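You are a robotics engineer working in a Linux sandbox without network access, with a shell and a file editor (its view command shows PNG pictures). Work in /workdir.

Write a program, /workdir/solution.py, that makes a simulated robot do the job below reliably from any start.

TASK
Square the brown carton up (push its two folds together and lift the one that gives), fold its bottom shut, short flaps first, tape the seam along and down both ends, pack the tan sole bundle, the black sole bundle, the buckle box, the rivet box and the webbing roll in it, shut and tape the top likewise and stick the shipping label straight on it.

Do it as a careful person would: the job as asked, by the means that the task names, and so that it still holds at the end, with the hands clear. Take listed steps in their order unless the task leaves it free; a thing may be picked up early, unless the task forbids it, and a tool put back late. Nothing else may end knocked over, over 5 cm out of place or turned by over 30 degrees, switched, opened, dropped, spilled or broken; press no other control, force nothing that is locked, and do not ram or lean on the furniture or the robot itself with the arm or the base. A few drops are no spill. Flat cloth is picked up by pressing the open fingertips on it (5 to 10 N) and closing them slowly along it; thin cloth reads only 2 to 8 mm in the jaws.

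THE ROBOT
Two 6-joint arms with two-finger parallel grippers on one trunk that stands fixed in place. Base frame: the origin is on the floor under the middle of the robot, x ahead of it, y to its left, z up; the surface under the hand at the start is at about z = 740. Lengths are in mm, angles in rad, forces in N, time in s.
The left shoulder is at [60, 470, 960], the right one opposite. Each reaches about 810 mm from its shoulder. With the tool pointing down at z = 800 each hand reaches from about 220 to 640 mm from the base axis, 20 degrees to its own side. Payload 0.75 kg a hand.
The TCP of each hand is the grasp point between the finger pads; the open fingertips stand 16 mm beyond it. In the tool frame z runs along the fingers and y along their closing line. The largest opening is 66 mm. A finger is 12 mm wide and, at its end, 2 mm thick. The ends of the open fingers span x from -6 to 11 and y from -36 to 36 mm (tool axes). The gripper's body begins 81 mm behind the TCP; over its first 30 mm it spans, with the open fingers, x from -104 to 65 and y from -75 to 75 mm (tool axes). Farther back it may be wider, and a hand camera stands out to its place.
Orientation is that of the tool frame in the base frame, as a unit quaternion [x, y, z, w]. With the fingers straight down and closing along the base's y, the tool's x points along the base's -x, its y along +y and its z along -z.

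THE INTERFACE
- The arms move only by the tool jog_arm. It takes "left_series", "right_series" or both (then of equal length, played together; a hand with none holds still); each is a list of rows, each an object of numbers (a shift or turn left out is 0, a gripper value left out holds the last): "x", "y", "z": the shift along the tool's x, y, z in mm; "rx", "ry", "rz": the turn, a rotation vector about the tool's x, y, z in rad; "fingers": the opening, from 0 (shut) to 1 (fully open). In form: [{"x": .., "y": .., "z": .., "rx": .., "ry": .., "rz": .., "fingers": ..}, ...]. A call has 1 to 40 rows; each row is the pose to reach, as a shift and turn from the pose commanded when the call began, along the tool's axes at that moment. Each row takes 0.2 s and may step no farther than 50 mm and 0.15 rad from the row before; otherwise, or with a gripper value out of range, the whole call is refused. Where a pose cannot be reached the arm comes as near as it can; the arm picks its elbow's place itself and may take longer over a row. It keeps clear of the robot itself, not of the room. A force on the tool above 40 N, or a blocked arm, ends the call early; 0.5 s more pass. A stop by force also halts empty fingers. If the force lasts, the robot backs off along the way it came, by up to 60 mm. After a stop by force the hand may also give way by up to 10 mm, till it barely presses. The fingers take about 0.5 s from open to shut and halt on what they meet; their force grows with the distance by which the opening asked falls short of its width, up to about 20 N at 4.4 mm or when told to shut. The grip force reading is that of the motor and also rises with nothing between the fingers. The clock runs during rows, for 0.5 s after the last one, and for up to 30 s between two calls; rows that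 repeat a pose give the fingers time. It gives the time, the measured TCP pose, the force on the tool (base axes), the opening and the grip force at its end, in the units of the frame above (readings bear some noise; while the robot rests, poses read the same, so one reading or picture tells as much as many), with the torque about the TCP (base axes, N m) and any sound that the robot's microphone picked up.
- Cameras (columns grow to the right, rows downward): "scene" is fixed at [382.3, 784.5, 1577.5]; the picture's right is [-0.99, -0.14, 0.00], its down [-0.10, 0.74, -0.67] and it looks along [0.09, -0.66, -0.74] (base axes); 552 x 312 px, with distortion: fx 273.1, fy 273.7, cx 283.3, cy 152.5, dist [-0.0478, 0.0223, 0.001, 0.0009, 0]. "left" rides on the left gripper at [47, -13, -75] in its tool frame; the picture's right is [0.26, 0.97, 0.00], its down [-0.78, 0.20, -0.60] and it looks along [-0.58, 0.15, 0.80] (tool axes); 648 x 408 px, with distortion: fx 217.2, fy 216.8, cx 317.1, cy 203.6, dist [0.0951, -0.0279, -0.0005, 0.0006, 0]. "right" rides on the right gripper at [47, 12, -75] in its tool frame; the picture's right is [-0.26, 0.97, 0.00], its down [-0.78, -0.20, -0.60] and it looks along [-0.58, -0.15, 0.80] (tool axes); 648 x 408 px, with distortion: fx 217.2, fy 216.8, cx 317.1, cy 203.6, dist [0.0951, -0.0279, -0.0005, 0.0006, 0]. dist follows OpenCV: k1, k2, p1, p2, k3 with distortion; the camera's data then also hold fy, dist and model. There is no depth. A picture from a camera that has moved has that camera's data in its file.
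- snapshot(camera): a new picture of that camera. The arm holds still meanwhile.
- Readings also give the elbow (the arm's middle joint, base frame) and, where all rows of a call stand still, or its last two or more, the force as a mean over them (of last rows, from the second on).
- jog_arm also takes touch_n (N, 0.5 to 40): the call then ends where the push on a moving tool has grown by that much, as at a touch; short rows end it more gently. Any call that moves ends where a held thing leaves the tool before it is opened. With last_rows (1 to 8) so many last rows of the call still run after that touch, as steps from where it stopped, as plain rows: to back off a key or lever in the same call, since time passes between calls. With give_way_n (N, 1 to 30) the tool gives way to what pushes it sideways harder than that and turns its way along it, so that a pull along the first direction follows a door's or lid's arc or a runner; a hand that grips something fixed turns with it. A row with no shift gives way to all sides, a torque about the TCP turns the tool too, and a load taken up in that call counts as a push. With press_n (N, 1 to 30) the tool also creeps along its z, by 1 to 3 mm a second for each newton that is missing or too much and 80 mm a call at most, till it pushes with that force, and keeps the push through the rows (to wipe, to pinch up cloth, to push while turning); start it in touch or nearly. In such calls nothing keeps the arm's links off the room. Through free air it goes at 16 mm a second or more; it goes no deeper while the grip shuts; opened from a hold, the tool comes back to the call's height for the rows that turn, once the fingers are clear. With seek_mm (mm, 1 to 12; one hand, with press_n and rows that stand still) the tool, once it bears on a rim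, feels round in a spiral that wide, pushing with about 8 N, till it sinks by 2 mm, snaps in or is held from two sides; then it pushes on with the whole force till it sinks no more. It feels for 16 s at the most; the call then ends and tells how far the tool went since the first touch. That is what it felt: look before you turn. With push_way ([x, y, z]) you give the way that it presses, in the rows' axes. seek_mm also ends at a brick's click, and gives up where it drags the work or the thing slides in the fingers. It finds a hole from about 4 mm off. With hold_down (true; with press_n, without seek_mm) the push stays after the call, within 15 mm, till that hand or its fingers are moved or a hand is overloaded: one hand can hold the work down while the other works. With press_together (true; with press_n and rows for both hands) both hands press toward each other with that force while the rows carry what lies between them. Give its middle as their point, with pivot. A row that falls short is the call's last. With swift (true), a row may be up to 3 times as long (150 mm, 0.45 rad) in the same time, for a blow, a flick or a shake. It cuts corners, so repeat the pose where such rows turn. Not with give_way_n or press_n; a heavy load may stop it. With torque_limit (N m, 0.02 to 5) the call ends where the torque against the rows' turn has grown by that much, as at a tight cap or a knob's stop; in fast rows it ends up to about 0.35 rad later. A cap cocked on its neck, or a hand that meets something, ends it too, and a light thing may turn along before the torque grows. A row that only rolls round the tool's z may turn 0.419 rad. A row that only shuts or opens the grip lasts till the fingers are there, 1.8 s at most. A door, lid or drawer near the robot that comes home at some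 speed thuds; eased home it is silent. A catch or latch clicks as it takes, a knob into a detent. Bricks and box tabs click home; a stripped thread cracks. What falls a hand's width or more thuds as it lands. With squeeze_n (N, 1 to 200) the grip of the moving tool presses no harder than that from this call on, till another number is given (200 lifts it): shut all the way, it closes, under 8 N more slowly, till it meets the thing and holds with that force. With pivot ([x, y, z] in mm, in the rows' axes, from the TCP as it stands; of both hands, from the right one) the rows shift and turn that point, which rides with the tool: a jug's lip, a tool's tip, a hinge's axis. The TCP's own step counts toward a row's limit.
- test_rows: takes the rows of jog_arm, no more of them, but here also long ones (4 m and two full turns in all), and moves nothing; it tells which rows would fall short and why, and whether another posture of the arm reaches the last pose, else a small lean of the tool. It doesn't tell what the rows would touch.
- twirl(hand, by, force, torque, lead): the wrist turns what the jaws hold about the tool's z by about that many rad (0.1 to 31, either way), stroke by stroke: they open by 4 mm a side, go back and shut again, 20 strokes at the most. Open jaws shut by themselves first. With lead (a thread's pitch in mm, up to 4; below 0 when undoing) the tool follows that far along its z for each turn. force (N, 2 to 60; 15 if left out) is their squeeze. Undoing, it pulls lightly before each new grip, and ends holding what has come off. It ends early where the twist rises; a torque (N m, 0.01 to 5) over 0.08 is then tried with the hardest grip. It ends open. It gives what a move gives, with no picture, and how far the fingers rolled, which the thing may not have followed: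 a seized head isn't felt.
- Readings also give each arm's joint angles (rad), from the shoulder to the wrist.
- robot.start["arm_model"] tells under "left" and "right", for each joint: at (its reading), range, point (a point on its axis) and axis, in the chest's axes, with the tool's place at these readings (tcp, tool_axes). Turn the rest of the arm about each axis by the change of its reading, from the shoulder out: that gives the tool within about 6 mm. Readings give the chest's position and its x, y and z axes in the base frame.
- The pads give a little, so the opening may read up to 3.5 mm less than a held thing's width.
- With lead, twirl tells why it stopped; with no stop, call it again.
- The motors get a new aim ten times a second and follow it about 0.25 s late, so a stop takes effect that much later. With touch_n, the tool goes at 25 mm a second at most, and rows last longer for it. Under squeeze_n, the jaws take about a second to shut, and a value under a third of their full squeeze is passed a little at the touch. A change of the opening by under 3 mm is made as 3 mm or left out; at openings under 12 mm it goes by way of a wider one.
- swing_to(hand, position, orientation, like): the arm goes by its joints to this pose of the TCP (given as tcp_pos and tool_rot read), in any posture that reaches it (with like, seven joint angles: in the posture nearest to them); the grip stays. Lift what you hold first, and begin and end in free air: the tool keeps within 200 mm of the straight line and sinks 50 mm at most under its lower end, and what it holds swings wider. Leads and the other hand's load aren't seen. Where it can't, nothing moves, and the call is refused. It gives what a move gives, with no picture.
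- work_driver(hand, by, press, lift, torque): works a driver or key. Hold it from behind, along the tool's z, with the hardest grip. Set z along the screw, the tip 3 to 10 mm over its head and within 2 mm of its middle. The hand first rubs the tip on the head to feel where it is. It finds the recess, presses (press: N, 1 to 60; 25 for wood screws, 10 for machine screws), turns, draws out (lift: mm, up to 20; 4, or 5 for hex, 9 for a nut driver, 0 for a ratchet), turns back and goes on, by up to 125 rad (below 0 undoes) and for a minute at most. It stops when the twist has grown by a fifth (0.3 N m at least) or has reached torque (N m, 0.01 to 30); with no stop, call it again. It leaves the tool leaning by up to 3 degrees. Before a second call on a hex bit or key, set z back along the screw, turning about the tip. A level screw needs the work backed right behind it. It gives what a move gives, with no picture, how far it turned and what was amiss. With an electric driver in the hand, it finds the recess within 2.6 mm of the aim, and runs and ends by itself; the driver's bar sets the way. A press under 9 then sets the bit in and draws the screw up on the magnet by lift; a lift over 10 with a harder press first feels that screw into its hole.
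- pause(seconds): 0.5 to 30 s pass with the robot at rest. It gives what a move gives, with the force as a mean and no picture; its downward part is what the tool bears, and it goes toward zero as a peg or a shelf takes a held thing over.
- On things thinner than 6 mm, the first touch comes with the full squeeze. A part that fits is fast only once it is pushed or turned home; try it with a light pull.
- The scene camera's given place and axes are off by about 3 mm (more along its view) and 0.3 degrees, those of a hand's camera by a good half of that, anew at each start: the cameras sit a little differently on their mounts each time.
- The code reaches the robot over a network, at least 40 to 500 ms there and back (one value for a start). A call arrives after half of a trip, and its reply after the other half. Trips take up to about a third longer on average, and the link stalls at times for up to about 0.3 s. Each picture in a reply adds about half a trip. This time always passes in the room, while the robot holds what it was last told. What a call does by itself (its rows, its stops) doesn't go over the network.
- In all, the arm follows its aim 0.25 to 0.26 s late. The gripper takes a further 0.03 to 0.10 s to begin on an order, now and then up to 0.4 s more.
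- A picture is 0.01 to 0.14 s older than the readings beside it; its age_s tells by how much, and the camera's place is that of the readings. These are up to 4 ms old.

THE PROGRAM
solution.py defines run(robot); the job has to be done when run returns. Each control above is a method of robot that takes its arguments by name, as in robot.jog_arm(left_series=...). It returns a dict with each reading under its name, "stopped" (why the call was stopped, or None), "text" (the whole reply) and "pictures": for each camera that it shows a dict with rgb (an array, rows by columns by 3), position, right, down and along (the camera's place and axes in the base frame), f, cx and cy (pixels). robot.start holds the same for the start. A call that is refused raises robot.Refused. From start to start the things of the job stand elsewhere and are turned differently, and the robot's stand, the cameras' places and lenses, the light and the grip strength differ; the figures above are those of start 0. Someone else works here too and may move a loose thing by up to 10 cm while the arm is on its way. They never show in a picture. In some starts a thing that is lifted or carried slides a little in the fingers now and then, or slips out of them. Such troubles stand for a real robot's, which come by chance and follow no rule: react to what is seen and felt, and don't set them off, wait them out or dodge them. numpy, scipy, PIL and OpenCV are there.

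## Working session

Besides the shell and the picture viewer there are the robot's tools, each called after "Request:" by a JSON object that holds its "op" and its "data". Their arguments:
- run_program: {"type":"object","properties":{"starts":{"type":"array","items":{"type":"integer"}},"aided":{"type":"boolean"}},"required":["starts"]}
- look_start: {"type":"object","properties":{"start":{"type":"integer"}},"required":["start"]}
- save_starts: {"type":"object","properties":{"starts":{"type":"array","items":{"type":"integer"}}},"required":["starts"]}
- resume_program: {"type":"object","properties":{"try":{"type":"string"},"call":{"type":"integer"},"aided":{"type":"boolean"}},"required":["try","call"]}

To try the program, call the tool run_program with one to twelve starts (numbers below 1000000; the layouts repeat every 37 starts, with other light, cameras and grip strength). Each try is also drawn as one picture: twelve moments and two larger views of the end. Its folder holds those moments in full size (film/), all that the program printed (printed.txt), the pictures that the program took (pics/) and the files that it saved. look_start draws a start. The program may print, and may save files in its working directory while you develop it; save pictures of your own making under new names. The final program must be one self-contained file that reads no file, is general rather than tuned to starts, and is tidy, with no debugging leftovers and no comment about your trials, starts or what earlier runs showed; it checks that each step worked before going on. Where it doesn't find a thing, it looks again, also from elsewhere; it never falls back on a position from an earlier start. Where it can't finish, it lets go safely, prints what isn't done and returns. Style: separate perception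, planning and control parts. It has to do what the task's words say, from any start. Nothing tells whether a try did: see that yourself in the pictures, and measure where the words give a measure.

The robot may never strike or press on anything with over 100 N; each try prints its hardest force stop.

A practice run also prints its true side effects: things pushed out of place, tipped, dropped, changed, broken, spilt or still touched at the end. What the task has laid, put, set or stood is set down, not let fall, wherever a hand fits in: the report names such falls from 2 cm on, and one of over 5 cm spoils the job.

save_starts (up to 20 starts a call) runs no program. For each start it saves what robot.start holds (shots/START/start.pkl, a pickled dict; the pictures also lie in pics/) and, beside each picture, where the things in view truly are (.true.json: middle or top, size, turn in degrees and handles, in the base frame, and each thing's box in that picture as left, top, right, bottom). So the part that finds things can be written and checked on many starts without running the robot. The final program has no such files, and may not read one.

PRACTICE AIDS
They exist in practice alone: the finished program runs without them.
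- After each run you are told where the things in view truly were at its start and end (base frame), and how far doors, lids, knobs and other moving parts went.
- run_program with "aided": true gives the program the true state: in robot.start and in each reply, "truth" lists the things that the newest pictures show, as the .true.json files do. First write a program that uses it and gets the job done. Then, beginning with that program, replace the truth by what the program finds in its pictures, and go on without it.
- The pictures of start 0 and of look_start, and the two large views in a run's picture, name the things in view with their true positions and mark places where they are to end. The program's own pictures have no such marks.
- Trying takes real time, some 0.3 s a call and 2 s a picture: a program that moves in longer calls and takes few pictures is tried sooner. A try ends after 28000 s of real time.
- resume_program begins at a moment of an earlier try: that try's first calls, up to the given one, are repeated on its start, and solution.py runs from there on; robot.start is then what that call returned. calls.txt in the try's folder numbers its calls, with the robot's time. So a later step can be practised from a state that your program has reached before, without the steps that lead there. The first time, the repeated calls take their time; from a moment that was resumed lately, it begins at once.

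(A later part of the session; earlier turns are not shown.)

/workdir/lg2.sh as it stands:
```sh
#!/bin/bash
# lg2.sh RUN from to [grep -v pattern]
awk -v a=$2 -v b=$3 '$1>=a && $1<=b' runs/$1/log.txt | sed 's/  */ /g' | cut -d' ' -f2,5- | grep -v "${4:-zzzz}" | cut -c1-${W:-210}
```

```bash
cd /workdir && cat src/control.py; cat src/dev.py
```

```text
# ======================================================================
# Control: soft arms made to follow poses
# ======================================================================

FRICTION_BAND = vec(0.005, 0.010, 0.008, 0.003, 0.0023, 0.005)
SAG = np.array([[0, 0, 0, 0], [0.0165, 0.010, 0.0024, 0], [0, 0.0098, 0.0022, 0],
                [0, 0, 0.009, 0], [0, 0, 0.005, 0], [0, 0, 0, 0]])
COMPLIANCE = vec(0.0105, 0.0035, 0.003, 0.022, 0.0125, 0.012)
LOADS = {'gun': (4.0, (-130, 45, 0)), 'label': (0.0, (0, 0, 0))}
ROW_TIME, ROW_SHIFT, ROW_TURN, LONGEST_SHIFT, LONGEST_TURN = 0.2, 32.0, 0.10, 46.0, 0.14


def in_steps(ways, step, turn, least=1, about=TIP):
    """Equally long lists of poses, filled in alike so that no step is longer than given."""
    filled = {side: way[:1] for side, way in ways.items()}
    for k in range(len(next(iter(ways.values()))) - 1):
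        gaps = np.array([as_six(inv(way[k]) @ way[k + 1]) for way in ways.values()])
        count = max(least, int(np.ceil(max(np.linalg.norm(gaps[:, :3], axis=1).max() / step,
                                           np.linalg.norm(gaps[:, 3:], axis=1).max() / turn))))
        for side, way in ways.items():
            filled[side] += [between(way[k], way[k + 1], i / count, about) for i in range(1, count + 1)]
    return filled


def row(change, fingers):
    values = dict(zip(('x', 'y', 'z', 'rx', 'ry', 'rz'), as_six(change).tolist()))
    return values if fingers is None else {**values, 'fingers': float(np.clip(fingers / 66.0, 0, 1))}


class Arm:
    """One arm: turns wanted tool poses into commands that allow for sag and joint friction."""

    def __init__(self, side, reading):
        self.side = side
        self.offset = np.zeros(6)
        self.bias = np.zeros(6)
        self.way = np.zeros(6)
        self.push = np.zeros(3)
        self.goal = None
        self.carry()
        self.read(reading)
        self.rejoin()

    def read(self, reading):
        self.q = np.delete(reading[self.side + '_joint angles'], 2)
        self.force = np.array(reading[self.side + '_wrist_force'])
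        self.width = reading[self.side + '_grip_width']

    def sag(self, q):
        """How far the joints yield to gravity, to the load and to the push that the hand is to give."""
        axes, points, links = joint_axes(self.side, q)
        torque = (np.cross(axes, place(links[3], self.push_at) - points) @ self.push
                  + np.cross(axes, place(links[3], self.weight_at) - points)[:, 2] * self.weight) / 1000
        return (SAG * gravity_levers(self.side, q)).sum(1) - COMPLIANCE * torque

    @property
    def pose(self):
        """Where the tool is believed to be."""
        return forward(self.side, self.q + self.offset)

    @property
    def lag(self):
        """How far the fingertips are from where they were sent."""
        return tip_of(self.pose) - tip_of(self.goal)

    def boxes(self):
        """Boxes round the arm and what it holds."""
        return (hand_boxes(self.pose, self.width) + limb_solids(self.side, self.q)[:2]
                + [place(self.pose, box) for box in self.load])

    def carry(self, name=None, held=np.eye(4), way_up=()):
        """Tell what the hand has taken where it is now, that thing's pose in the tool's frame, and how it is lifted."""
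        self.holds, self.held, self.way_up = name, held, [self.goal, *way_up]
        self.resting = way_up[-1] if name == 'gun' else home(self.side)
        self.weight, middle = LOADS.get(name, (1.5 * bool(name), (0, 0, 18)))
        self.weight_at, self.push_at = place(held, middle), held[:3, 3] if name == 'gun' else vec(0, 0, TIP)

    @property
    def load(self):
        return boxes_of(self.holds, self.held) if self.holds else []

    def rejoin(self, command=None):
        """Take the present place as the goal, as after a stop."""
        self.goal, self.q_goal = self.pose, self.q.copy()
        self.command = forward(self.side, self.aim(self.q)) if command is None else command
        self.push = np.zeros(3)

    def aim(self, q):
        """The joint command that brings the readings to q."""
        return q - self.sag(q) + FRICTION_BAND * self.way + self.bias

    def postures(self, poses):
        """The joint readings to aim for along a list of poses."""
        q, found = self.q_goal + self.offset, []
        for T in poses:
            after = nearest_posture(self.side, T, q)
            if after is None or joint_margin(after) < 0.03 or np.abs(after - q).max() > 0.9:
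                raise Trouble(f'the {self.side} arm cannot reach {np.round(T[:3, 3])}')
            q = after
            found.append(q - self.offset)
        return found

    def commands(self, poses, pushes):
        """The poses to command, beginning with the present command, for the hand to pass through these."""
        found = [self.command]
        for T, q, self.push in zip(poses, self.postures(poses), pushes):
            self.way = np.clip(self.way + (q - self.q_goal) / 0.0015, -1, 1)
            self.goal, self.q_goal, self.command = T, q, forward(self.side, self.aim(q))
            found.append(self.command)
        return found

    def correct(self, offset, base):
        """From now on take the joints to stand this much beyond their readings, and the shoulder to be at `base`."""
        self.command = base @ inv(STANDS[self.side]) @ self.command
        self.offset, STANDS[self.side] = offset, base
        self.goal = forward(self.side, self.q_goal + offset)

    def learn(self, gain):
        """Fold the error left after a move through free air into later commands."""
        self.bias += gain * np.clip(self.q_goal - self.q, -0.05, 0.05) * (np.abs(self.way) == 1)
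        self.q_goal = self.q.copy()


class Rig:
    """Both arms and the cameras."""

    def __init__(self, robot):
        self.robot = robot
        self.arms = {side: Arm(side, robot.start) for side in SIDE}
        self.eyes = Eyes(self.arms)
        self.reply = robot.start
        self.bench = None
        self.set_down, self.again = {}, False

    def take(self, reply):
        self.reply = reply
        for arm in self.arms.values():
            arm.read(reply)

    def look(self, camera):
        return self.eyes.view(camera, self.robot.snapshot(camera=camera)['pictures'][camera])

    def calibrate(self, views, things, reaches):
        """Fit the errors of the arms and cameras to views of some things; returns the poses of those."""
        things = self.eyes.calibrate(views, things, reaches)
        for side, arm in self.arms.items():
            error = self.eyes.errors[side]
            arm.correct(np.radians(error[Eyes.JOINTS]), stand(side, error[Eyes.STAND]))
        return things

    def play(self, tracks, fingers=None, push=None, **options):
        """Run equally long lists of poses, one row each.

        `push` gives, for a hand, the force that it is to exert by the last row, or one for each row."""
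        fingers = fingers if isinstance(fingers, dict) else dict.fromkeys(tracks, fingers)
        for side, track in tracks.items():
            self.arms[side].postures(track)
        ways = {}
        for side, track in tracks.items():
            arm = self.arms[side]
            wanted = np.array((push or {}).get(side, arm.push), float)
            ways[side] = arm.commands(track, wanted if wanted.ndim == 2 else np.linspace(arm.push, wanted, len(track) + 1)[1:])
        ways = in_steps(ways, LONGEST_SHIFT, LONGEST_TURN, about=0)
        for first in range(0, len(next(iter(ways.values()))) - 1, 40):
            series = {side + '_series': [row(inv(way[first]) @ T, fingers.get(side)) for T in way[first + 1:first + 41]]
                      for side, way in ways.items()}
            try:
                self.take(self.robot.jog_arm(**series, **options))
            except self.robot.Refused as refusal:
                for side, way in ways.items():
                    self.arms[side].rejoin(way[first])
                raise Trouble(f'a move was refused: {refusal}')
            stopped = self.reply['stopped'] or ('short of its goal' if 'out of reach' in self.reply['text'] else None)
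            if stopped:
                for side in tracks:
                    arm = self.arms[side]
                    arm.rejoin(forward(side, arm.q) if 'now the measured one' in self.reply['text'] else None)
                raise Trouble(f'a move was stopped: {stopped}')

    def move(self, left=None, right=None, speed=160.0, free=False, fingers=None, rows=1, push=None, **options):
        """Go through waypoints with one hand or both in step; `free` says that nothing is touched at the end."""
        ways = {side: way if isinstance(way, list) else [way]
                for side, way in (('left', left), ('right', right)) if way is not None}
        count = max(len(way) for way in ways.values())
        ways = {side: [self.arms[side].goal] + way + way[-1:] * (count - len(way)) for side, way in ways.items()}
        step = min(ROW_SHIFT, speed * ROW_TIME)
        change = max([np.linalg.norm(force - self.arms[side].push) for side, force in (push or {}).items()], default=0)
        ways = in_steps(ways, step, min(ROW_TURN, step / 100), max(rows, int(change / count / 3) + 1))
        self.play({side: way[1:] for side, way in ways.items()}, fingers, push, **options)
        for side in ways if free else ():
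            self.arms[side].learn(0.7)

    def go(self, side, way, **options):
        self.move(**{side: way}, **options)

    def travel(self, side, T, fingers=None):
        """Go round all that is known to a pose in free air."""
        arm, other = self.arms[side], self.arms[OTHER[side]]
        widths = arm.width, arm.width if fingers is None else fingers
        shapes = [thinned(np.concatenate([hand_points(np.eye(4), width)] + [skin(box, 12.0) for box in arm.load]), 12.0)
                  for width in widths]
        out, rest = route(side, arm.q_goal + arm.offset, posture(side, T), shapes, self.bench.obstacles() + other.boxes(), arm.resting)
        if abs(widths[0] - widths[1]) > 4 and len(out) > 2:
            self.follow(side, out)
            self.follow(side, rest, fingers)
        else:
            self.follow(side, out + rest[1:], fingers)
        arm.learn(0.7)

    def follow(self, side, way, fingers=None):
        """Pass through postures at an even pace."""
        poses = [forward(side, q) for q in way]
        steps = np.array([as_six(inv(A) @ B) for A, B in zip(poses, poses[1:])])
        rows = np.r_[0, np.cumsum(np.maximum(np.linalg.norm(steps[:, :3], axis=1) / ROW_SHIFT,
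                                             np.linalg.norm(steps[:, 3:], axis=1) / ROW_TURN))]
        times = np.linspace(0, rows[-1], int(rows[-1]) + 2)[1:]
        track = [forward(side, q) for q in np.column_stack([np.interp(times, rows, joint) for joint in np.transpose(way)])]
        self.play({side: track}, fingers, {side: np.zeros((len(track), 3))})

    def settle(self, *sides):
        """Work off the remaining error of hands that hang free."""
        for _ in range(3):
            late = [side for side in sides if np.linalg.norm(self.arms[side].lag) > 1.5]
            if not late:
                break
            self.move(**{side: self.arms[side].goal for side in late}, free=True)

    def rehearse(self, starts, ends, tolerance=1.0, speed=25.0):
        """Repeat a short approach through free air, correcting it each time, until it ends at the right height."""
        for _ in range(5):
            self.move(**{side: [starts[side], ends[side]] for side in ends}, speed=speed)
            if all(abs(self.arms[side].lag[2]) < tolerance for side in ends):
                break
            for side in ends:
                self.arms[side].learn(0.9)

    def wait(self, seconds):
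        self.take(self.robot.pause(seconds=seconds))

    def grip(self, squeeze=200.0, **widths):
        """Open or shut hands and wait until the fingers have come to rest."""
        for _ in range(4):
            before = {side: self.arms[side].width for side in widths}
            self.take(self.robot.jog_arm(**{side + '_series': [row(np.eye(4), width)] * 2 for side, width in widths.items()},
                                         squeeze_n=squeeze))
            if all(min(abs(self.arms[side].width - value) for value in (before[side], widths[side] or -9)) < 1.5 for side in widths):
                break


import pickle, os, sys, time, traceback
from copy import deepcopy
np.set_printoptions(precision=1, suppress=True, linewidth=250)
RESUME, MOCK, AID, UNTIL, main = None, False, False, 99, None
T0 = time.time()
def log(*a):
    line = f'{spy.n:4d} {spy.t:4.0f}s {(time.time() - T0) / 60:4.1f}m ' + ' '.join(map(str, a))
    if MOCK == 2: print(line)
    open('log.txt', 'a').write(line + '\n')
def say(*a):
    log(*a)
    if MOCK != 2: print(spy.n, *a)
class Spy:
    """dev proxy: counts calls, logs replies and state"""
    def __init__(s, robot):
        s.r = robot; s.Refused = robot.Refused; s.start = robot.start; s.n = 0; s.t = 0; s.truth = {}; s.log = []; s.rig = None; s.now = {}; s.tag = ''; s.shear = 2.0; s.inhand = {}
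    def see(s, r, name):
        s.now = {t['name']: t for t in r.get('truth', [])}; s.t = r.get('t', s.t)
        held = [{'gun': 'red tape gun', 'label': 'shipping label'}.get(a.holds, a.holds) for a in s.rig.arms.values()] if s.rig else []
        for n, t in s.now.items():
            if n in s.truth and n not in held and not n.startswith('brown') and 'centre' in t and not (s.rig.bench and n in s.rig.bench.packed):
                d = np.subtract(t['centre'], s.truth[n]['centre'])
                if np.linalg.norm(d) > 4: log('   MOVED', n, d, t['centre'], t['yaw'], t['tilt'])
        for h, a in s.rig.arms.items() if s.rig and 'left_joint angles' in r else ():
            t = s.now.get({'gun': 'red tape gun'}.get(a.holds, a.holds))
            if not a.holds: s.inhand.pop(h, None)
            elif t:
                U = inv(forward(h, np.delete(r[h + '_joint angles'], 2) + a.offset)); p = place(U, t['centre'])
                if h not in s.inhand or np.linalg.norm(p - s.inhand[h]) > 5 and not a.push.any(): log('   INHAND', a.holds, (p - place(a.held, (-141, 50, 0) if a.holds == 'gun' else (0, 0, GOODS[a.holds][2] / 2))).round(), 'tilt', t['tilt'], 'w', r[h + '_grip_width']); s.inhand[h] = p
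        s.truth.update(s.now)
        if MOCK: return
        pics = r.get('pictures', {})
        for c, p in pics.items(): cv2.imwrite(f'p{s.n:03d}_{c}.png', np.ascontiguousarray(p['rgb'][:, :, ::-1]))
        e = {k: v for k, v in r.items() if k != 'pictures'}
        e['cams'] = {c: {k: v for k, v in p.items() if k != 'rgb'} for c, p in pics.items()}
        s.log.append(dict(n=s.n, name=name, tag=s.tag, reply=e, state=state() if s.rig and (pics or name != 'snapshot') else None))
        extra = [l for l in r.get('text', '').split('\n') if not l.startswith(('t:', 'left_', 'right_', 'chest', 'left joints', 'right joints', 'taken'))]
        extra = [l for l in extra if l and not (l.startswith('stops so far') and not r['stopped'])]
        if extra and name != 'start': log('   !!', ' / '.join(extra)[:230])
    def __getattr__(s, name):
        def call(**kw):
            r = getattr(s.r, name)(**kw); s.n += 1; s.see(r, name); return r
        return call
def plain(c): return (type(c).__name__, c.x, c.y, c.yaw, c.shear, c.legs, dict(c.flaps))
def unplain(p): return globals()[p[0]](*p[1:])
def state():
    b = g.bench and dict(g.bench.__dict__, views=None, seen_at=None, carton=plain(g.bench.carton), last_seen=plain(g.bench.last_seen))
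    return deepcopy(dict(bench=b, arms={h: a.__dict__ for h, a in g.arms.items()}, eyes={k: v for k, v in g.eyes.__dict__.items() if k != 'arms'}, stands=STANDS))
def restore(g, st):
    for h, d in st['arms'].items(): g.arms[h].__dict__.update(deepcopy(d))
    g.eyes.__dict__.update(st['eyes']); STANDS.update(st['stands'])
    if st['bench']:
        g.bench = object.__new__(Bench); g.bench.taken = {}; g.bench.__dict__.update(deepcopy(st['bench']), carton=unplain(st['bench']['carton']), last_seen=unplain(st['bench']['last_seen']))
def mark(name):
    if not MOCK: pickle.dump(dict(n=spy.n, state=state(), truth=spy.truth, step=spy.step), open(f'mark_{name}.pkl', 'wb')); pickle.dump(spy.log, open('log.pkl', 'wb'))
def show(*sides, tag=''):
    log(tag, *[f'{h[0]} tip{tip_of(a.pose).round().astype(int)} lag{a.lag.round().astype(int)} F{a.force.round().astype(int)} w{a.width:.0f}' for h in sides for a in [g.arms[h]]])
def ang(T=None):
    for n, t in (spy.now if T is None else T).items():
        if n.endswith(('left wall', 'right wall')): return t['now']
        if n.endswith('back wall'): return 180 - t['now']
    return -1
def tcarton(T=None):
    """true carton frame from truth entries"""
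    T = spy.now if T is None else T
    a = ang(T)
    if a < 0: a = spy.shear
    spy.shear = a
    fl = {(n.split()[3], n.split()[2]): t['now'] for n, t in T.items() if n.endswith('flap')}
    pl = carton_plates(a, fl); A, B, U, V = [], [], [], []
    ys = dict(front=(0, 1, 0), left=(0, -cos(a), sin(a)), back=(0, -1, 0), right=(0, cos(a), -sin(a)))
    for n, t in T.items():
        w = n.split()
        if n == 'brown carton': A.append(pl['front'].mean(0)); B.append(t['centre'])
        elif n.endswith('wall') and w[0] == 'brown': A.append(pl[w[2]].mean(0)); B.append(t['centre']); U.append((-1, 0, 0)); V.append(t['axis'])
        elif n.endswith('flap'): A.append(pl[w[3], w[2]].mean(0)); B.append(t['centre']); U.append(vec(*ys[w[2]]) * (1 if w[3] == 'bottom' else -1)); V.append(t['axis'])
    if len(A) < 2: return None
    A, B = np.array(A), np.array(B, float)
    M = (B - B.mean(0)).T @ (A - A.mean(0)) + 3000 * np.array(V).T @ np.array(U)
    u, _, vt = np.linalg.svd(M); Rm = u @ np.diag([1, 1, np.linalg.det(u @ vt)]) @ vt
    return frame(Rm, B.mean(0) - Rm @ A.mean(0))
def tbox(T=None):
    """carton from truth"""
    C = tcarton(T)
    if C is None: return None
    a = spy.shear; m = place(C, tube_middle(a)); up = 'bottom' if C[2, 0] < 0 else 'top'
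    if abs(C[2, 0]) < 0.7: c = Tube(*C[:2, 3], heading(C), a); c.tilt = np.degrees(np.arccos(min(1, C[2, 2]))); c.up = C[2, 3] - 740; return c
    fl = {n.split()[2]: t['now'] for n, t in spy.truth.items() if n.endswith(up + ' flap')}
    yaw = np.degrees(np.arctan2(C[1, 1], C[0, 1])); fl = {**dict.fromkeys(WALLS, 0.0), **fl}
    if up == 'top': fl = dict(fl, front=fl['back'], back=fl['front']); a = 180 - a
    if abs(wrap(yaw - 70)) > 90: yaw = wrap(yaw + 180); fl = dict(front=fl['back'], back=fl['front'], left=fl['right'], right=fl['left'])
    c = Carton(m[0], m[1], yaw, a, up == 'bottom', fl); c.tilt = np.degrees(np.arccos(min(1, abs(C[2, 0])))); c.up = m[2] - c.middle[2]; return c
def tell(c):
    if c is None: return '-'
    return (f"{'T' if isinstance(c, Tube) else 'L' if c.legs else 'U'} {c.x:.0f},{c.y:.0f} h{c.yaw:.1f} sh{c.shear:.0f} " + ('' if isinstance(c, Tube) else ' '.join(f'{k[0]}{c.flaps[k]:.0f}' for k in WALLS))
            + (f' tilt{c.tilt:.0f} up{c.up:.0f}' if hasattr(c, 'tilt') and (c.tilt > 1.5 or abs(c.up) > 2) else ''))
def tthing(n, T=None):
    t = (spy.truth if T is None else T).get({'gun': 'red tape gun', 'label': 'shipping label'}.get(n, n))
    if t is None: return None
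    if n == 'gun': return level(*t['centre'][:2], t['yaw'], 778) @ shift(141, -50, 0)
    return level(*t['centre'][:2], t['yaw'] + 90, t['centre'][2] - (GOODS[n][2] / 2 if n in GOODS else 0))
def off(n, A):
    B = tthing(n)
    if A is None or B is None: return 'none' if A is None else f'{A[:3, 3].round()} {heading(A):.0f}'
    at = (-141, 50, 0) if n == 'gun' else (0, 0, 0)
    return np.r_[place(A, at) - place(B, at), 0 if 'roll' in n else wrap(heading(A) - heading(B), 180)].round().astype(int).tolist()
def pg():
    """believed and true roller place in the rim frame"""
    L, b = g.arms['left'], g.bench.carton
    U = L.pose @ L.held; t = spy.now.get('red tape gun'); B = inv(b.rim) @ U
    s = f'   roller {B[:3,3].round()} lean {np.degrees(np.arctan2(-B[0,0],-B[2,0])):.0f} lag{(inv(b.rim)[:3,:3]@(U[:3,3]-(L.goal@L.held)[:3,3])).round()} F{(inv(b.rim)[:3,:3]@L.force).round()} w{L.width:.1f}'
    c = tbox()
    if t and c:
        c0, h = (place(inv(c.rim), p) for p in (t['centre'], t['handles'][0])); d = h - c0; l = np.degrees(np.arctan2(d[0], d[2]) - np.arctan2(18, 93))
        s += f" TRUE {(c0-gun_at(0,0,l)[:3,:3]@(-141,50,0)).round()} lean {l:.0f} {tell(c)}"
    log(s)
def wrapped(name, before=None, after=None, owner=None):
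    f = getattr(owner, name) if owner else globals()[name]
    def w(*a, **k):
        if before: before(*a, **k)
        r = f(*a, **k)
        if after:
            r2 = after(r, *a, **k); r = r if r2 is None else r2
        return r
    setattr(owner, name, w) if owner else globals().__setitem__(name, w)
def instrument():
    for n in ('shift_flat open_tube stand_carton bend fold_short_flap fold_long_flaps flip pick_up put_back put_in peel_label lay_label wipe_label recover look_for').split():
        def before(rig, *a, n=n, **k):
            spy.tag = n; mark(f'{spy.n}'); log('>', n, *[x if isinstance(x, (str, tuple)) else tell(x) for x in a if isinstance(x, (str, tuple, Carton))])
        wrapped(n, before, lambda r, *a, **k: None if MOCK else log('  done', tell(tbox())))
    wrapped('plan_flip', None, lambda r, b, c, goal: log('   flip to', tell(goal), r[1], f'{r[2]:.2f}'))
    wrapped('choose_hand', None, lambda r, o, poses, obst, w, what: log('   grip', r[0], r[1][1][:3, 2].round(2), r[1][1][:3, 3].round(), r[1][1][:3, 0].round(1), f'ease {ease(r[0], poses(r[1]), obst, w):.2f}'))
    wrapped('choose', None, lambda r, *a, **k: log('   lean', r) if k.get('what') == 'bend the tube' else None)
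    wrapped('plan_long_flaps', None, lambda r, *a: log('   longs', r[0], [round(np.degrees(np.arcsin(abs(G[1, 2])))) for G in r[1].values()], r[3]))
    for n in ('choose_both',):
        wrapped(n, None, lambda r, *a, **k: log('   chose', str(r if isinstance(r, dict) else r[0])[:110]) if 'array' not in str(r if isinstance(r, dict) else r[0]) else None)
    if MOCK: return
    def found(r, views, expected):
        t = tbox(); log(f'  SEEN {tell(r[0])} ({r[1]:.2f}) TRUE {tell(t)}')
        if t and AID:
            c = r[0]; e = [np.hypot(c.x - t.x, c.y - t.y) / 8, abs(wrap(c.yaw - t.yaw)) / 4, abs(c.shear - t.shear) / 8] + [abs(c.flaps[k] - t.flaps[k]) / 8 for k in LONG] + [(c.flaps[k] > 50) != (t.flaps[k] > 50) for k in SHORT]
            if max(e) >= 1 or r[1] <= 0.55 or type(c) != type(t) or c.legs != t.legs: say('AIDED carton'); return t, 1.0
    wrapped('find_carton', None, found)
    def refined(r, views, n, T, *a):
        log('  refine', n, off(n, r), 'from', off(n, T))
    wrapped('refine', None, refined)
    wrapped('lies_in', None, lambda r, v, c, n: log('   in', n, r, (spy.truth[n]['centre'], spy.truth[n]['tilt']) if n in spy.truth else ''))
    wrapped('card_share', None, lambda r, view, c: log(f'   share {view.camera} {r:.2f}', tell(tbox()) if view.camera == 'scene' else ''))
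    wrapped('tape_contrasts', None, lambda r, *a: log('   tape', ' '.join(f'{v:.1f}' for v in r)))
    wrapped('roll', None, lambda *a, **k: pg(), Taping)
    wrapped('grip', None, lambda r, rig, *a, **k: show(*[h for h in SIDE if h in k], tag='   grip'), Rig)
    wrapped('wait', None, lambda r, rig, *a: show(*SIDE, tag='   held ' + tell(tbox())), Rig)
    wrapped('lifting_way', None, lambda r, b, n, T, G: log('   turn', round(heading(r[8] @ inv(G) @ ry(-56)) - heading(T))) if n == 'gun' else None)
    def ingun(r, views, T):
        t = spy.now.get('red tape gun'); s = ''
        if t: c, h = place(inv(T), t['centre']), place(inv(T), t['handles'][0]); s = f'TRUE {c[0] + 141:.0f} {c[2] + (c[2] - h[2]) * 141 / 93:.0f}'
        log('   gun', None if r is None else (inv(T) @ r)[:3, 3].round(), s)
    wrapped('gun_in_hand', None, ingun)
    def calibrated(r, rig, *a):
        t = tbox(spy.truth); F = r['flat'] @ shift(y=80)
        log('  cal', *[f'{n[:5]}{off(n, T)}' for n, T in r.items() if n in BELONGS['left'] + BELONGS['right']], f'flat {F[:2,3]} {heading(F):.1f} TRUE {tell(t)} edge {r["edge"][0,3]:.0f}')
    wrapped('calibrate', None, calibrated, Rig)
def run(robot):
    global g, spy
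    spy = Spy(robot); g = Rig(spy); spy.step = 0; spy.see(robot.start, 'start'); spy.rig = g; instrument()
    if RESUME:
        m = pickle.load(open(f'/workdir/runs/{RESUME[0]}/mark_{RESUME[1]}.pkl', 'rb'))
        restore(g, m['state']); spy.n, spy.step, spy.truth = m['n'], m['step'], dict(m['truth'], **({} if MOCK else spy.truth))
        if 'left_joint angles' not in g.reply: g.reply = dict(g.reply, t=-1)
    if MOCK: robot.adopt(g)
    try:
        if main: return main()
        for spy.step in range(spy.step, min(UNTIL, len(STEPS))):
            what, step = STEPS[spy.step]; log('==', spy.step, what); mark(f's{spy.step}')
            def logged(rig):
                try: step(rig)
                except Trouble as e:
                    log('TROUBLE', e, [f.name for f in traceback.extract_tb(sys.exc_info()[2]) if f.name not in ('w', 'logged', 'expect')]); print(spy.n, end=' '); raise
            if not carry_out(g, logged, 1 if MOCK else 4): say('GAVE UP', what); break
        else: say('finished')
        if g.bench and UNTIL > 20: carry_out(g, clear_hands)
    except Trouble as e: say('TROUBLE', e)
    finally:
        log('end'); mark('end')
def why(side, poses, obstacles, width, tips=0):
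    for k, T in enumerate(poses):
        f = inverse(side, T); st = np.linalg.norm(T[:3, 3] - HAND * T[:3, 2] - shoulder(side))
        boxes = obstacles[k] if isinstance(obstacles[0], list) else obstacles; P = hand_points(T, width, tips)
        gs = [gap(P, [b]) for b in boxes]; j = int(np.argmin(gs)); i = int(np.argmin([gap(p[None], [boxes[j]]) for p in P]))
        print(f'  {side[0]}{k} st{st:.0f}', np.degrees(f[0]).round() if f else None, f'gap {gs[j]:.0f} box{j}', boxes[j].mean(0).round(), 'hand pt', place(inv(T), P[i]).round())
def explain():
    """print why the options of the last failed choice fail"""
    f = best_of; fails = []
    def w(side, options, poses_of, obstacles, width, tips=0.0):
        r = f(side, options, poses_of, obstacles, width, tips)
        if r[0] is None:
            o = max(options, key=lambda o: ease(side, poses_of(o), obstacles, width, tips, -9))
            fails.append((spy.n, ease(side, poses_of(o), obstacles, width, tips, -9), str(o)[:60].replace('\n', ''), side, poses_of(o), obstacles, width, tips))
        return r
    globals()['best_of'] = w
    def tell_why(*a):
        for side in SIDE:
            last = [x for x in fails if x[0] == fails[-1][0] and x[3] == side]
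            if last: x = max(last, key=lambda x: x[1]); print(' option', x[2]); why(*x[3:])
    wrapped('recover', tell_why)
```

```bash
cd /workdir && for s in 42 59 62 67; do echo "=== $s"; n=$(grep -n '== 7' runs/081_start$s/log.txt | head -1 | cut -d: -f2- | awk '{print $1}'); W=200 ./lg2.sh 081_start$s $n $((n+95)) 'share\|  grip' | head -34; done
```

```text
=== 42
584 in webbing roll True ([395.0, -44.0, 792.0], 0)
584 == 7 shutting the top
589 SEEN U 378,-48 h89.9 sh93 f-40 l-2 b-40 r-3 (0.75) TRUE U 374,-44 h89.9 sh91 f-41 l-0 b-41 r0
589 > bend (20, -15)
600 held U 370,-44 h93.5 sh91 f21 l-0 b15 r0 l tip[341 -52 908] lag[ 1 1 -1] F[-5 3 0] w54 r tip[418 -47 905] lag[ 3 -3 -4] F[ 6 1 -2] w54
603 held U 370,-44 h93.7 sh91 f-17 l-0 b-23 r0 l tip[253 -46 888] lag[-3 1 -5] F[ 5 -4 -2] w54 r tip[505 -56 892] lag[ 6 -5 -1] F[-10 -4 -1] w54
604 done U 370,-45 h93.6 sh91 f-5 l-0 b-8 r0
611 SEEN U 373,-48 h93.6 sh93 f-5 l-2 b-9 r-1 (0.83) TRUE U 370,-45 h93.7 sh91 f-5 l-0 b-8 r0
611 > fold_short_flap right
617 grip l tip[284 0 892] lag[ 0 -2 -1] F[-2 5 1] w3
622 held U 371,-43 h95.0 sh91 f-6 l-0 b-8 r136 l tip[285 -1 891] lag[ 1 -3 -1] F[-1 2 1] w3 r tip[ 336 -125 807] lag[ 1 -4 -6] F[-2 3 7] w0
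624 grip l tip[285 -2 892] lag[ 1 -4 -1] F[-1 1 1] w18
625 done U 371,-44 h94.7 sh91 f-5 l-0 b-8 r78
631 SEEN U 374,-48 h94.8 sh93 f-5 l-2 b-9 r73 (0.86) TRUE U 370,-45 h94.7 sh91 f-5 l-0 b-8 r78
631 > fold_short_flap left
640 grip r tip[ 296 -119 893] lag[3 0 1] F[-1 -3 1] w3
646 held U 378,-48 h92.7 sh91 f-5 l135 b-8 r78 l tip[328 19 806] lag[-2 4 -7] F[ 1 -5 7] w0 r tip[ 299 -120 894] lag[5 0 1] F[ 0 -1 0] w3
648 grip r tip[ 298 -120 893] lag[4 0 0] F[-1 -1 0] w18
649 done U 378,-48 h92.7 sh91 f-5 l78 b-8 r78
655 SEEN U 381,-52 h92.9 sh94 f-5 l90 b-9 r73 (0.82) TRUE U 378,-48 h92.7 sh91 f-5 l78 b-8 r78
655 > fold_long_flaps U 385,-18 h45.0 sh94 f60 l60 b60 r60
655 longs left [55, 35] (24.0, 0, -1)
664 grip l tip[468 32 890] lag[ 2 -1 1] F[-4 4 1] w3
=== 59
511 in webbing roll True ([397.0, -44.0, 805.0], 6)
511 == 7 shutting the top
516 SEEN U 376,-42 h90.2 sh89 f-39 l-1 b-41 r-2 (0.79) TRUE U 374,-40 h89.8 sh91 f-39 l0 b-41 r-0
516 > bend (20, -15)
527 held U 368,-40 h94.1 sh91 f24 l0 b13 r-0 l tip[338 -44 911] lag[0 2 1] F[-5 5 -1] w54 r tip[416 -41 902] lag[ 3 -3 -7] F[ 8 3 -2] w55
530 held U 369,-40 h94.4 sh91 f-15 l0 b-24 r-0 l tip[249 -41 893] lag[-5 -1 0] F[ 4 -4 -2] w54 r tip[503 -48 891] lag[ 6 -4 -2] F[-10 -5 -1] w54
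531 done U 369,-40 h94.4 sh91 f-4 l0 b-10 r-0
538 SEEN U 370,-42 h94.4 sh89 f-4 l-2 b-9 r-2 (0.78) TRUE U 369,-40 h94.4 sh91 f-4 l0 b-10 r-0
538 > fold_short_flap right
546 grip l tip[280 11 893] lag[ 0 -1 0] F[-1 4 1] w2
551 held U 374,-37 h95.9 sh91 f-5 l0 b-10 r136 l tip[283 11 893] lag[ 3 -1 0] F[0 1 0] w3 r tip[ 335 -119 806] lag[ 0 -6 -6] F[-1 4 7] w0
553 grip l tip[282 10 893] lag[ 2 -2 0] F[ 0 3 -1] w18
554 done U 373,-38 h95.7 sh91 f-4 l0 b-10 r77
560 SEEN U 374,-41 h95.5 sh90 f-4 l-4 b-10 r73 (0.78) TRUE U 373,-38 h95.7 sh91 f-4 l0 b-10 r77
560 > fold_short_flap left
569 grip r tip[ 296 -107 893] lag[1 1 1] F[-2 -3 1] w2
574 held U 377,-40 h94.1 sh91 f-4 l135 b-10 r77 l tip[324 28 805] lag[-2 5 -7] F[-1 -3 7] w0 r tip[ 298 -106 894] lag[3 2 1] F[-1 -3 0] w3
576 grip r tip[ 295 -106 894] lag[1 2 1] F[-2 -2 1] w18
577 done U 376,-39 h94.1 sh91 f-4 l77 b-10 r77
583 SEEN U 377,-41 h94.2 sh89 f-4 l73 b-10 r73 (0.73) TRUE U 376,-39 h94.1 sh91 f-4 l77 b-10 r77
583 > fold_long_flaps U 385,-18 h45.0 sh89 f60 l60 b60 r60
583 longs left [55, 35] (24.0, 0, -1)
591 grip l tip[462 39 891] lag[ 1 -1 3] F[-5 4 2] w2
606 grip r tip[ 299 -123 888] lag[ 2 -1 0] F[ 0 -3 0] w2
=== 62
585 in webbing roll True ([405.0, -44.0, 792.0], 0)
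585 == 7 shutting the top
590 SEEN U 379,-45 h95.2 sh91 f-44 l-4 b-41 r-4 (0.78) TRUE U 381,-46 h95.0 sh91 f-45 l0 b-42 r0
590 > bend (20, -15)
601 held U 381,-47 h99.0 sh91 f20 l0 b21 r0 l tip[342 -54 911] lag[ 1 3 -1] F[-5 5 0] w54 r tip[417 -43 894] lag[ 2 -4 -8] F[7 3 0] w54
604 held U 382,-46 h99.2 sh91 f-20 l0 b-19 r0 l tip[253 -57 892] lag[-4 1 -3] F[ 4 -2 -2] w54 r tip[505 -37 897] lag[ 5 -5 -5] F[-9 -5 -2] w54
605 done U 382,-46 h99.2 sh91 f-5 l0 b-5 r0
612 SEEN U 379,-45 h99.5 sh92 f-5 l-5 b-4 r1 (0.82) TRUE U 382,-46 h99.2 sh91 f-5 l0 b-5 r0
612 > fold_short_flap right
620 grip l tip[284 -2 893] lag[-1 0 1] F[-2 5 0] w2
625 held U 384,-45 h100.4 sh91 f-6 l0 b-5 r136 l tip[285 -3 893] lag[ 1 -1 1] F[0 3 0] w2 r tip[ 352 -127 805] lag[ 3 -7 -7] F[0 4 8] w0
627 grip l tip[284 -4 894] lag[ 0 -2 1] F[-1 2 1] w18
628 done U 384,-46 h99.8 sh91 f-5 l0 b-5 r79
634 SEEN U 381,-45 h100.1 sh92 f-4 l-6 b-5 r73 (0.81) TRUE U 383,-46 h99.9 sh91 f-5 l0 b-5 r79
634 > fold_short_flap left
641 grip r tip[ 309 -120 893] lag[2 1 0] F[-1 -2 1] w2
648 held U 391,-48 h98.9 sh91 f-5 l136 b-5 r79 l tip[329 18 807] lag[-2 4 -5] F[ 0 -3 7] w0 r tip[ 313 -121 893] lag[5 0 0] F[-1 -2 0] w2
650 grip r tip[ 311 -120 893] lag[4 2 1] F[ 0 -1 0] w18
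651 done U 389,-46 h99.1 sh91 f-5 l79 b-5 r79
658 SEEN U 387,-45 h99.3 sh92 f-5 l73 b-4 r73 (0.79) TRUE U 390,-46 h99.1 sh91 f-5 l79 b-5 r79
658 > fold_long_flaps U 385,-18 h45.0 sh92 f60 l60 b60 r60
658 longs left [60, 35] (24.0, 0, -1)
666 grip l tip[459 45 892] lag[1 0 4] F[-4 3 0] w2
=== 67
665 in webbing roll True ([411.0, -41.0, 792.0], 0)
665 == 7 shutting the top
670 SEEN U 381,-48 h90.1 sh90 f-43 l-5 b-41 r-7 (0.79) TRUE U 387,-49 h89.7 sh90 f-43 l0 b-41 r0
670 > bend (20, -15)
682 held U 377,-50 h94.4 sh90 f25 l0 b7 r0 l tip[344 -50 914] lag[1 2 5] F[-6 5 -1] w54 r tip[421 -47 904] lag[ 3 -3 -6] F[ 9 2 -1] w54
685 held U 379,-50 h94.8 sh90 f-12 l0 b-28 r0 l tip[254 -47 894] lag[-5 -1 1] F[ 4 -5 -1] w54 r tip[506 -53 890] lag[ 4 -3 -3] F[-9 -4 0] w54
686 done U 379,-50 h94.8 sh90 f-5 l0 b-16 r0
693 SEEN U 373,-49 h95.1 sh90 f-6 l-6 b-16 r-7 (0.82) TRUE U 378,-49 h94.8 sh90 f-5 l0 b-16 r0
693 > fold_short_flap right
700 grip l tip[282 2 893] lag[ 1 -1 1] F[-1 3 1] w2
707 held U 382,-48 h96.4 sh90 f-5 l0 b-16 r136 l tip[284 1 894] lag[ 3 -2 2] F[-1 2 1] w2 r tip[ 336 -127 807] lag[-2 -7 -5] F[-1 3 8] w0
709 grip l tip[284 0 893] lag[ 3 -2 1] F[0 1 0] w18
710 done U 382,-48 h96.1 sh90 f-5 l0 b-16 r78
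716 SEEN U 376,-47 h96.7 sh90 f-5 l-6 b-17 r73 (0.84) TRUE U 382,-48 h96.1 sh90 f-5 l0 b-16 r78
716 > bend (20, -15)
728 held U 381,-52 h96.9 sh90 f14 l0 b11 r78 l tip[335 -60 903] lag[-6 -2 -1] F[-10 5 0] w55 r tip[420 -45 905] lag[ 6 -6 -6] F[11 3 -2] w55
731 held U 382,-52 h97.6 sh90 f-18 l0 b-24 r78 l tip[253 -67 899] lag[-3 0 -6] F[ 4 -5 -2] w54 r tip[504 -38 891] lag[ 7 -3 -1] F[-9 -3 0] w54
732 done U 382,-52 h97.7 sh90 f-5 l0 b-12 r78
739 SEEN U 376,-51 h98.0 sh90 f-4 l-6 b-12 r73 (0.81) TRUE U 382,-52 h97.7 sh90 f-5 l0 b-12 r78
739 > fold_short_flap left
747 grip r tip[ 299 -121 895] lag[0 2 3] F[-2 -4 2] w2
755 held U 388,-52 h96.7 sh90 f-4 l134 b-12 r77 l tip[322 16 807] lag[-5 5 -6] F[-1 -3 7] w0 r tip[ 302 -120 895] lag[3 2 2] F[0 0 1] w2
757 grip r tip[ 300 -119 895] lag[1 3 2] F[ 0 -2 1] w18
758 done U 388,-51 h96.9 sh90 f-5 l77 b-12 r77
```

```bash
cd /workdir && for s in 42 59; do echo "=== $s"; n=$(grep 'fold_long_flaps' runs/081_start$s/log.txt | awk '$1>500' | head -1 | awk '{print $1}'); W=220 ./lg2.sh 081_start$s $n $((n+80)) 'share' | head -30; done; cat tr.py; python3 tr.py 081_start42 664 700 lr
```

```text
=== 42
655 SEEN U 381,-52 h92.9 sh94 f-5 l90 b-9 r73 (0.82) TRUE U 378,-48 h92.7 sh91 f-5 l78 b-8 r78
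655 > fold_long_flaps U 385,-18 h45.0 sh94 f60 l60 b60 r60
655 longs left [55, 35] (24.0, 0, -1)
664 grip l tip[468 32 890] lag[ 2 -1 1] F[-4 4 1] w3
682 grip r tip[ 300 -140 887] lag[ 1 -2 -2] F[-2 -4 2] w3
689 held U 383,-14 h45.3 sh91 f39 l89 b68 r88 l tip[472 13 861] lag[2 1 2] F[ 2 -1 2] w3 r tip[288 -38 878] lag[-3 1 0] F[0 0 5] w3
691 grip l tip[479 7 875] lag[2 2 1] F[ 0 -1 0] w22
693 grip r tip[287 -38 877] lag[-5 1 0] F[-1 1 2] w22
694 done U 394,-26 h57.6 sh91 f11 l87 b38 r85
701 SEEN U 397,-29 h58.6 sh91 f8 l90 b31 r84 (0.79) TRUE U 395,-26 h58.5 sh91 f7 l87 b32 r84
701 TROUBLE a long flap has sprung back ['fold_shut', 'take_to_taping']
701 > recover
703 grip r tip[ 319 -252 934] lag[0 0 5] F[-1 0 -2] w66
705 grip l tip[420 212 946] lag[-1 1 -1] F[ 5 -2 -2] w66
706 done U 395,-26 h58.5 sh91 f7 l87 b32 r84
711 SEEN U 398,-32 h59.3 sh92 f8 l90 b33 r83 (0.77) TRUE U 395,-26 h58.5 sh91 f7 l87 b32 r84
711 > fold_long_flaps U 385,-18 h45.0 sh92 f60 l60 b60 r60
711 longs left [50, 35] None
717 grip l tip[490 7 881] lag[3 0 0] F[-6 4 2] w3
725 grip r tip[291 -60 890] lag[-2 1 2] F[-3 -4 2] w3
732 held U 384,-12 h45.0 sh91 f41 l89 b68 r88 l tip[472 14 860] lag[4 4 1] F[ 2 -1 3] w3 r tip[293 -36 879] lag[0 1 1] F[0 0 6] w3
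734 grip l tip[479 7 874] lag[ 4 3 -1] F[-2 1 1] w22
=== 59
583 SEEN U 377,-41 h94.2 sh89 f-4 l73 b-10 r73 (0.73) TRUE U 376,-39 h94.1 sh91 f-4 l77 b-10 r77
583 > fold_long_flaps U 385,-18 h45.0 sh89 f60 l60 b60 r60
583 longs left [55, 35] (24.0, 0, -1)
591 grip l tip[462 39 891] lag[ 1 -1 3] F[-5 4 2] w2
606 grip r tip[ 299 -123 888] lag[ 2 -1 0] F[ 0 -3 0] w2
613 held U 385,-18 h44.6 sh91 f40 l89 b68 r88 l tip[464 7 861] lag[-1 -1 2] F[0 0 3] w3 r tip[296 -36 879] lag[ 0 -1 1] F[1 2 4] w3
615 grip l tip[472 -1 876] lag[-1 -2 1] F[-6 3 3] w22
617 grip r tip[295 -35 879] lag[ 0 -1 2] F[-1 1 0] w22
618 done U 396,-31 h56.5 sh91 f12 l87 b39 r86
625 SEEN U 394,-32 h58.9 sh90 f9 l85 b32 r85 (0.83) TRUE U 394,-30 h58.5 sh91 f8 l86 b32 r84
625 TROUBLE a long flap has sprung back ['fold_shut', 'take_to_taping']
625 > recover
627 grip r tip[ 318 -252 930] lag[0 0 0] F[-1 1 -3] w66
629 grip l tip[421 213 948] lag[0 1 1] F[-3 0 0] w66
630 done U 394,-30 h58.5 sh91 f8 l86 b32 r84
635 SEEN U 394,-31 h58.7 sh90 f9 l85 b32 r85 (0.84) TRUE U 394,-30 h58.5 sh91 f8 l86 b32 r84
635 > fold_long_flaps U 385,-18 h45.0 sh90 f60 l60 b60 r60
635 longs left [50, 35] None
644 grip l tip[483 3 883] lag[ 0 -1 2] F[-4 2 -1] w2
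651 grip r tip[291 -57 888] lag[0 0 0] F[-3 -4 1] w3
658 held U 386,-18 h44.7 sh91 f39 l89 b69 r88 l tip[466 8 860] lag[0 0 1] F[ 1 -2 2] w3 r tip[296 -37 878] lag[ 1 -1 0] F[1 2 2] w3
660 grip l tip[472 2 876] lag[-1 0 2] F[-6 3 0] w22
662 grip r tip[295 -36 878] lag[ 0 -1 1] F[-1 0 3] w22
663 done U 396,-30 h56.2 sh91 f12 l87 b39 r86
"""tr.py RUN from to: true carton and hand lags per call"""
from vlib import *
run,a,b=sys.argv[1],int(sys.argv[2]),int(sys.argv[3]); truth={}
for e in pickle.load(open(f'/workdir/runs/{run}/log.pkl','rb')):
    r=e['reply']; spy.now={t['name']:t for t in r.get('truth',[])}; spy.truth.update(spy.now)
    if a<=e['n']<=b and e['name']!='snapshot' and e['state']:
        g=Rig(types.SimpleNamespace(start=r)); restore(g,e['state']); g.take(r)
        print(e['n'],*[f'{h[0]}{tip_of(A.pose).round().astype(int)}{A.lag.round().astype(int)}F{A.force.round().astype(int)}w{A.width:.0f}'.replace('  ',' ').replace('[ ','[') for h,A in g.arms.items() if h[0] in (sys.argv[4:] or ['lr'])[0]],tell(tbox()))
664 l[468 32 890][2 -1 1]F[-4 4 1]w3 r[305 -280 927][-2 2 -2]F[0 0 0]w66 U 378,-48 h92.7 sh91 f-5 l78 b-8 r78
665 l[469 32 890][3 -1 2]F[-3 2 0]w2 r[358 -58 906][1 -4 3]F[-4 -4 0]w56 U 378,-48 h92.7 sh91 f-5 l78 b-8 r78
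666 l[469 32 890][3 -1 2]F[-3 4 1]w2 r[358 -55 875][1 -2 1]F[1 1 1]w56 U 378,-48 h92.7 sh91 f-5 l78 b-8 r78
667 l[469 32 890][3 -1 1]F[-4 3 0]w2 r[360 -55 875][3 -2 0]F[-3 -5 -1]w56 U 378,-48 h92.6 sh91 f-5 l78 b-8 r78
668 l[469 32 888][3 -1 0]F[-2 3 1]w2 r[360 -53 876][3 0 1]F[3 4 0]w56 U 378,-48 h92.6 sh91 f-5 l78 b-8 r78
669 l[469 32 889][3 -1 1]F[-3 3 1]w2 r[356 -53 871][-1 1 -3]F[4 5 -1]w56 U 378,-48 h92.5 sh91 f-5 l78 b-8 r78
670 l[469 32 889][3 -1 1]F[-2 3 0]w2 r[356 -52 825][-1 1 0]F[-1 0 2]w52 U 378,-48 h92.5 sh91 f-5 l95 b-8 r97
671 l[429 31 878][3 0 2]F[2 -1 3]w3 r[356 -52 824][-1 1 -1]F[0 0 1]w52 U 378,-47 h93.0 sh91 f-5 l96 b43 r98
672 l[429 30 878][3 -1 2]F[0 -1 3]w3 r[356 -52 910][-1 2 -3]F[-1 1 -1]w40 U 378,-48 h92.9 sh91 f-5 l88 b44 r85
673 l[428 31 876][3 0 2]F[2 -1 2]w3 r[357 -52 911][0 2 -1]F[0 1 -2]w40 U 378,-48 h92.9 sh91 f-5 l88 b46 r86
674 l[427 30 875][2 0 2]F[1 1 3]w3 r[298 -164 931][1 4 0]F[1 0 1]w30 U 378,-48 h92.9 sh91 f-5 l88 b47 r86
675 l[426 31 875][2 0 1]F[2 -1 4]w3 r[295 -164 932][-2 3 1]F[4 3 1]w30 U 378,-48 h92.9 sh91 f-5 l88 b47 r86
676 l[426 31 875][2 0 1]F[3 -1 3]w3 r[298 -167 933][1 1 2]F[3 2 0]w30 U 378,-48 h92.9 sh91 f-5 l88 b47 r86
677 l[426 31 875][2 0 1]F[2 -1 5]w3 r[298 -169 930][0 -1 -1]F[1 0 2]w30 U 378,-48 h92.9 sh91 f-5 l88 b47 r86
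680 l[427 31 875][2 0 2]F[2 -1 3]w3 r[299 -140 887][-1 -3 -1]F[-2 -2 1]w30 U 378,-48 h93.0 sh91 f-5 l88 b47 r86
681 l[426 31 875][2 0 2]F[2 0 4]w3 r[300 -140 887][1 -2 -2]F[-2 -4 0]w3 U 377,-47 h92.8 sh91 f-4 l88 b47 r86
682 l[426 31 875][2 0 2]F[2 0 4]w3 r[300 -140 887][1 -2 -2]F[-2 -4 2]w3 U 377,-47 h92.8 sh91 f-4 l88 b47 r86
683 l[427 31 875][2 0 2]F[1 0 3]w3 r[315 -138 886][0 -2 -1]F[-4 -5 2]w3 U 377,-47 h92.8 sh91 f15 l88 b47 r86
684 l[426 32 881][1 1 -2]F[3 -3 -5]w3 r[314 -139 895][-1 -2 -2]F[-2 0 -5]w3 U 375,-47 h93.2 sh91 f14 l88 b47 r86 tilt1 up8
685 l[477  6 888][2 0 5]F[-5 1 1]w3 r[274 -28 895][-4 -2 -2]F[-2 -3 -2]w3 U 381,-19 h45.2 sh91 f18 l88 b43 r85 tilt4 up12
686 l[479  6 876][3 0 3]F[-4 1 1]w3 r[276 -27 887][-2 -1 -1]F[0 1 3]w3 U 382,-14 h45.0 sh91 f15 l88 b45 r86
687 l[479  6 876][3 1 3]F[-4 2 2]w3 r[289 -38 878][-3 1 1]F[-1 -1 5]w3 U 383,-14 h45.4 sh91 f38 l88 b46 r87
688 l[472 13 860][3 1 2]F[1 1 3]w3 r[288 -38 878][-3 1 1]F[0 0 3]w3 U 383,-14 h45.3 sh91 f39 l89 b67 r88
689 l[472 13 861][2 1 2]F[2 -1 2]w3 r[288 -38 878][-3 1 0]F[0 0 5]w3 U 383,-14 h45.3 sh91 f39 l89 b68 r88
690 l[479  7 875][2 2 1]F[-6 4 2]w3 r[289 -39 878][-2 0 0]F[0 0 4]w3 U 383,-14 h45.4 sh91 f40 l88 b46 r87
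691 l[479  7 875][2 2 1]F[0 -1 0]w22 r[289 -39 878][-2 0 0]F[0 0 5]w3 U 383,-14 h45.5 sh91 f40 l87 b37 r87
692 l[488 40 886][0 0 -5]F[8 -4 0]w22 r[289 -39 878][-2 0 0]F[-1 -1 3]w3 U 383,-12 h46.2 sh91 f40 l87 b40 r87
693 l[489 41 886][1 1 -5]F[6 -4 -2]w22 r[287 -38 877][-5 1 0]F[-1 1 2]w22 U 384,-13 h47.0 sh91 f29 l87 b40 r86
694 l[489 42 886][1 2 -4]F[5 -2 -1]w22 r[288 -69 900][-2 1 -2]F[2 3 -1]w22 U 394,-26 h57.6 sh91 f11 l87 b38 r85
695 l[503 82 905][2 3 -3]F[7 -3 -2]w22 r[288 -71 900][-2 0 -3]F[2 4 -2]w22 U 394,-26 h57.9 sh91 f10 l87 b32 r84
696 l[425 211 944][3 0 -3]F[5 -1 -1]w66 r[288 -70 901][-3 0 -2]F[1 2 -2]w22 U 394,-26 h57.9 sh91 f10 l87 b32 r84
697 l[423 212 943][1 0 -3]F[4 -3 -2]w66 r[288 -105 929][-1 1 -1]F[3 2 -1]w22 U 395,-26 h58.5 sh91 f7 l87 b32 r84
698 l[423 212 944][1 0 -2]F[4 -1 -2]w66 r[318 -252 925][-1 0 -4]F[1 0 0]w66 U 395,-26 h58.5 sh91 f7 l87 b32 r84
```

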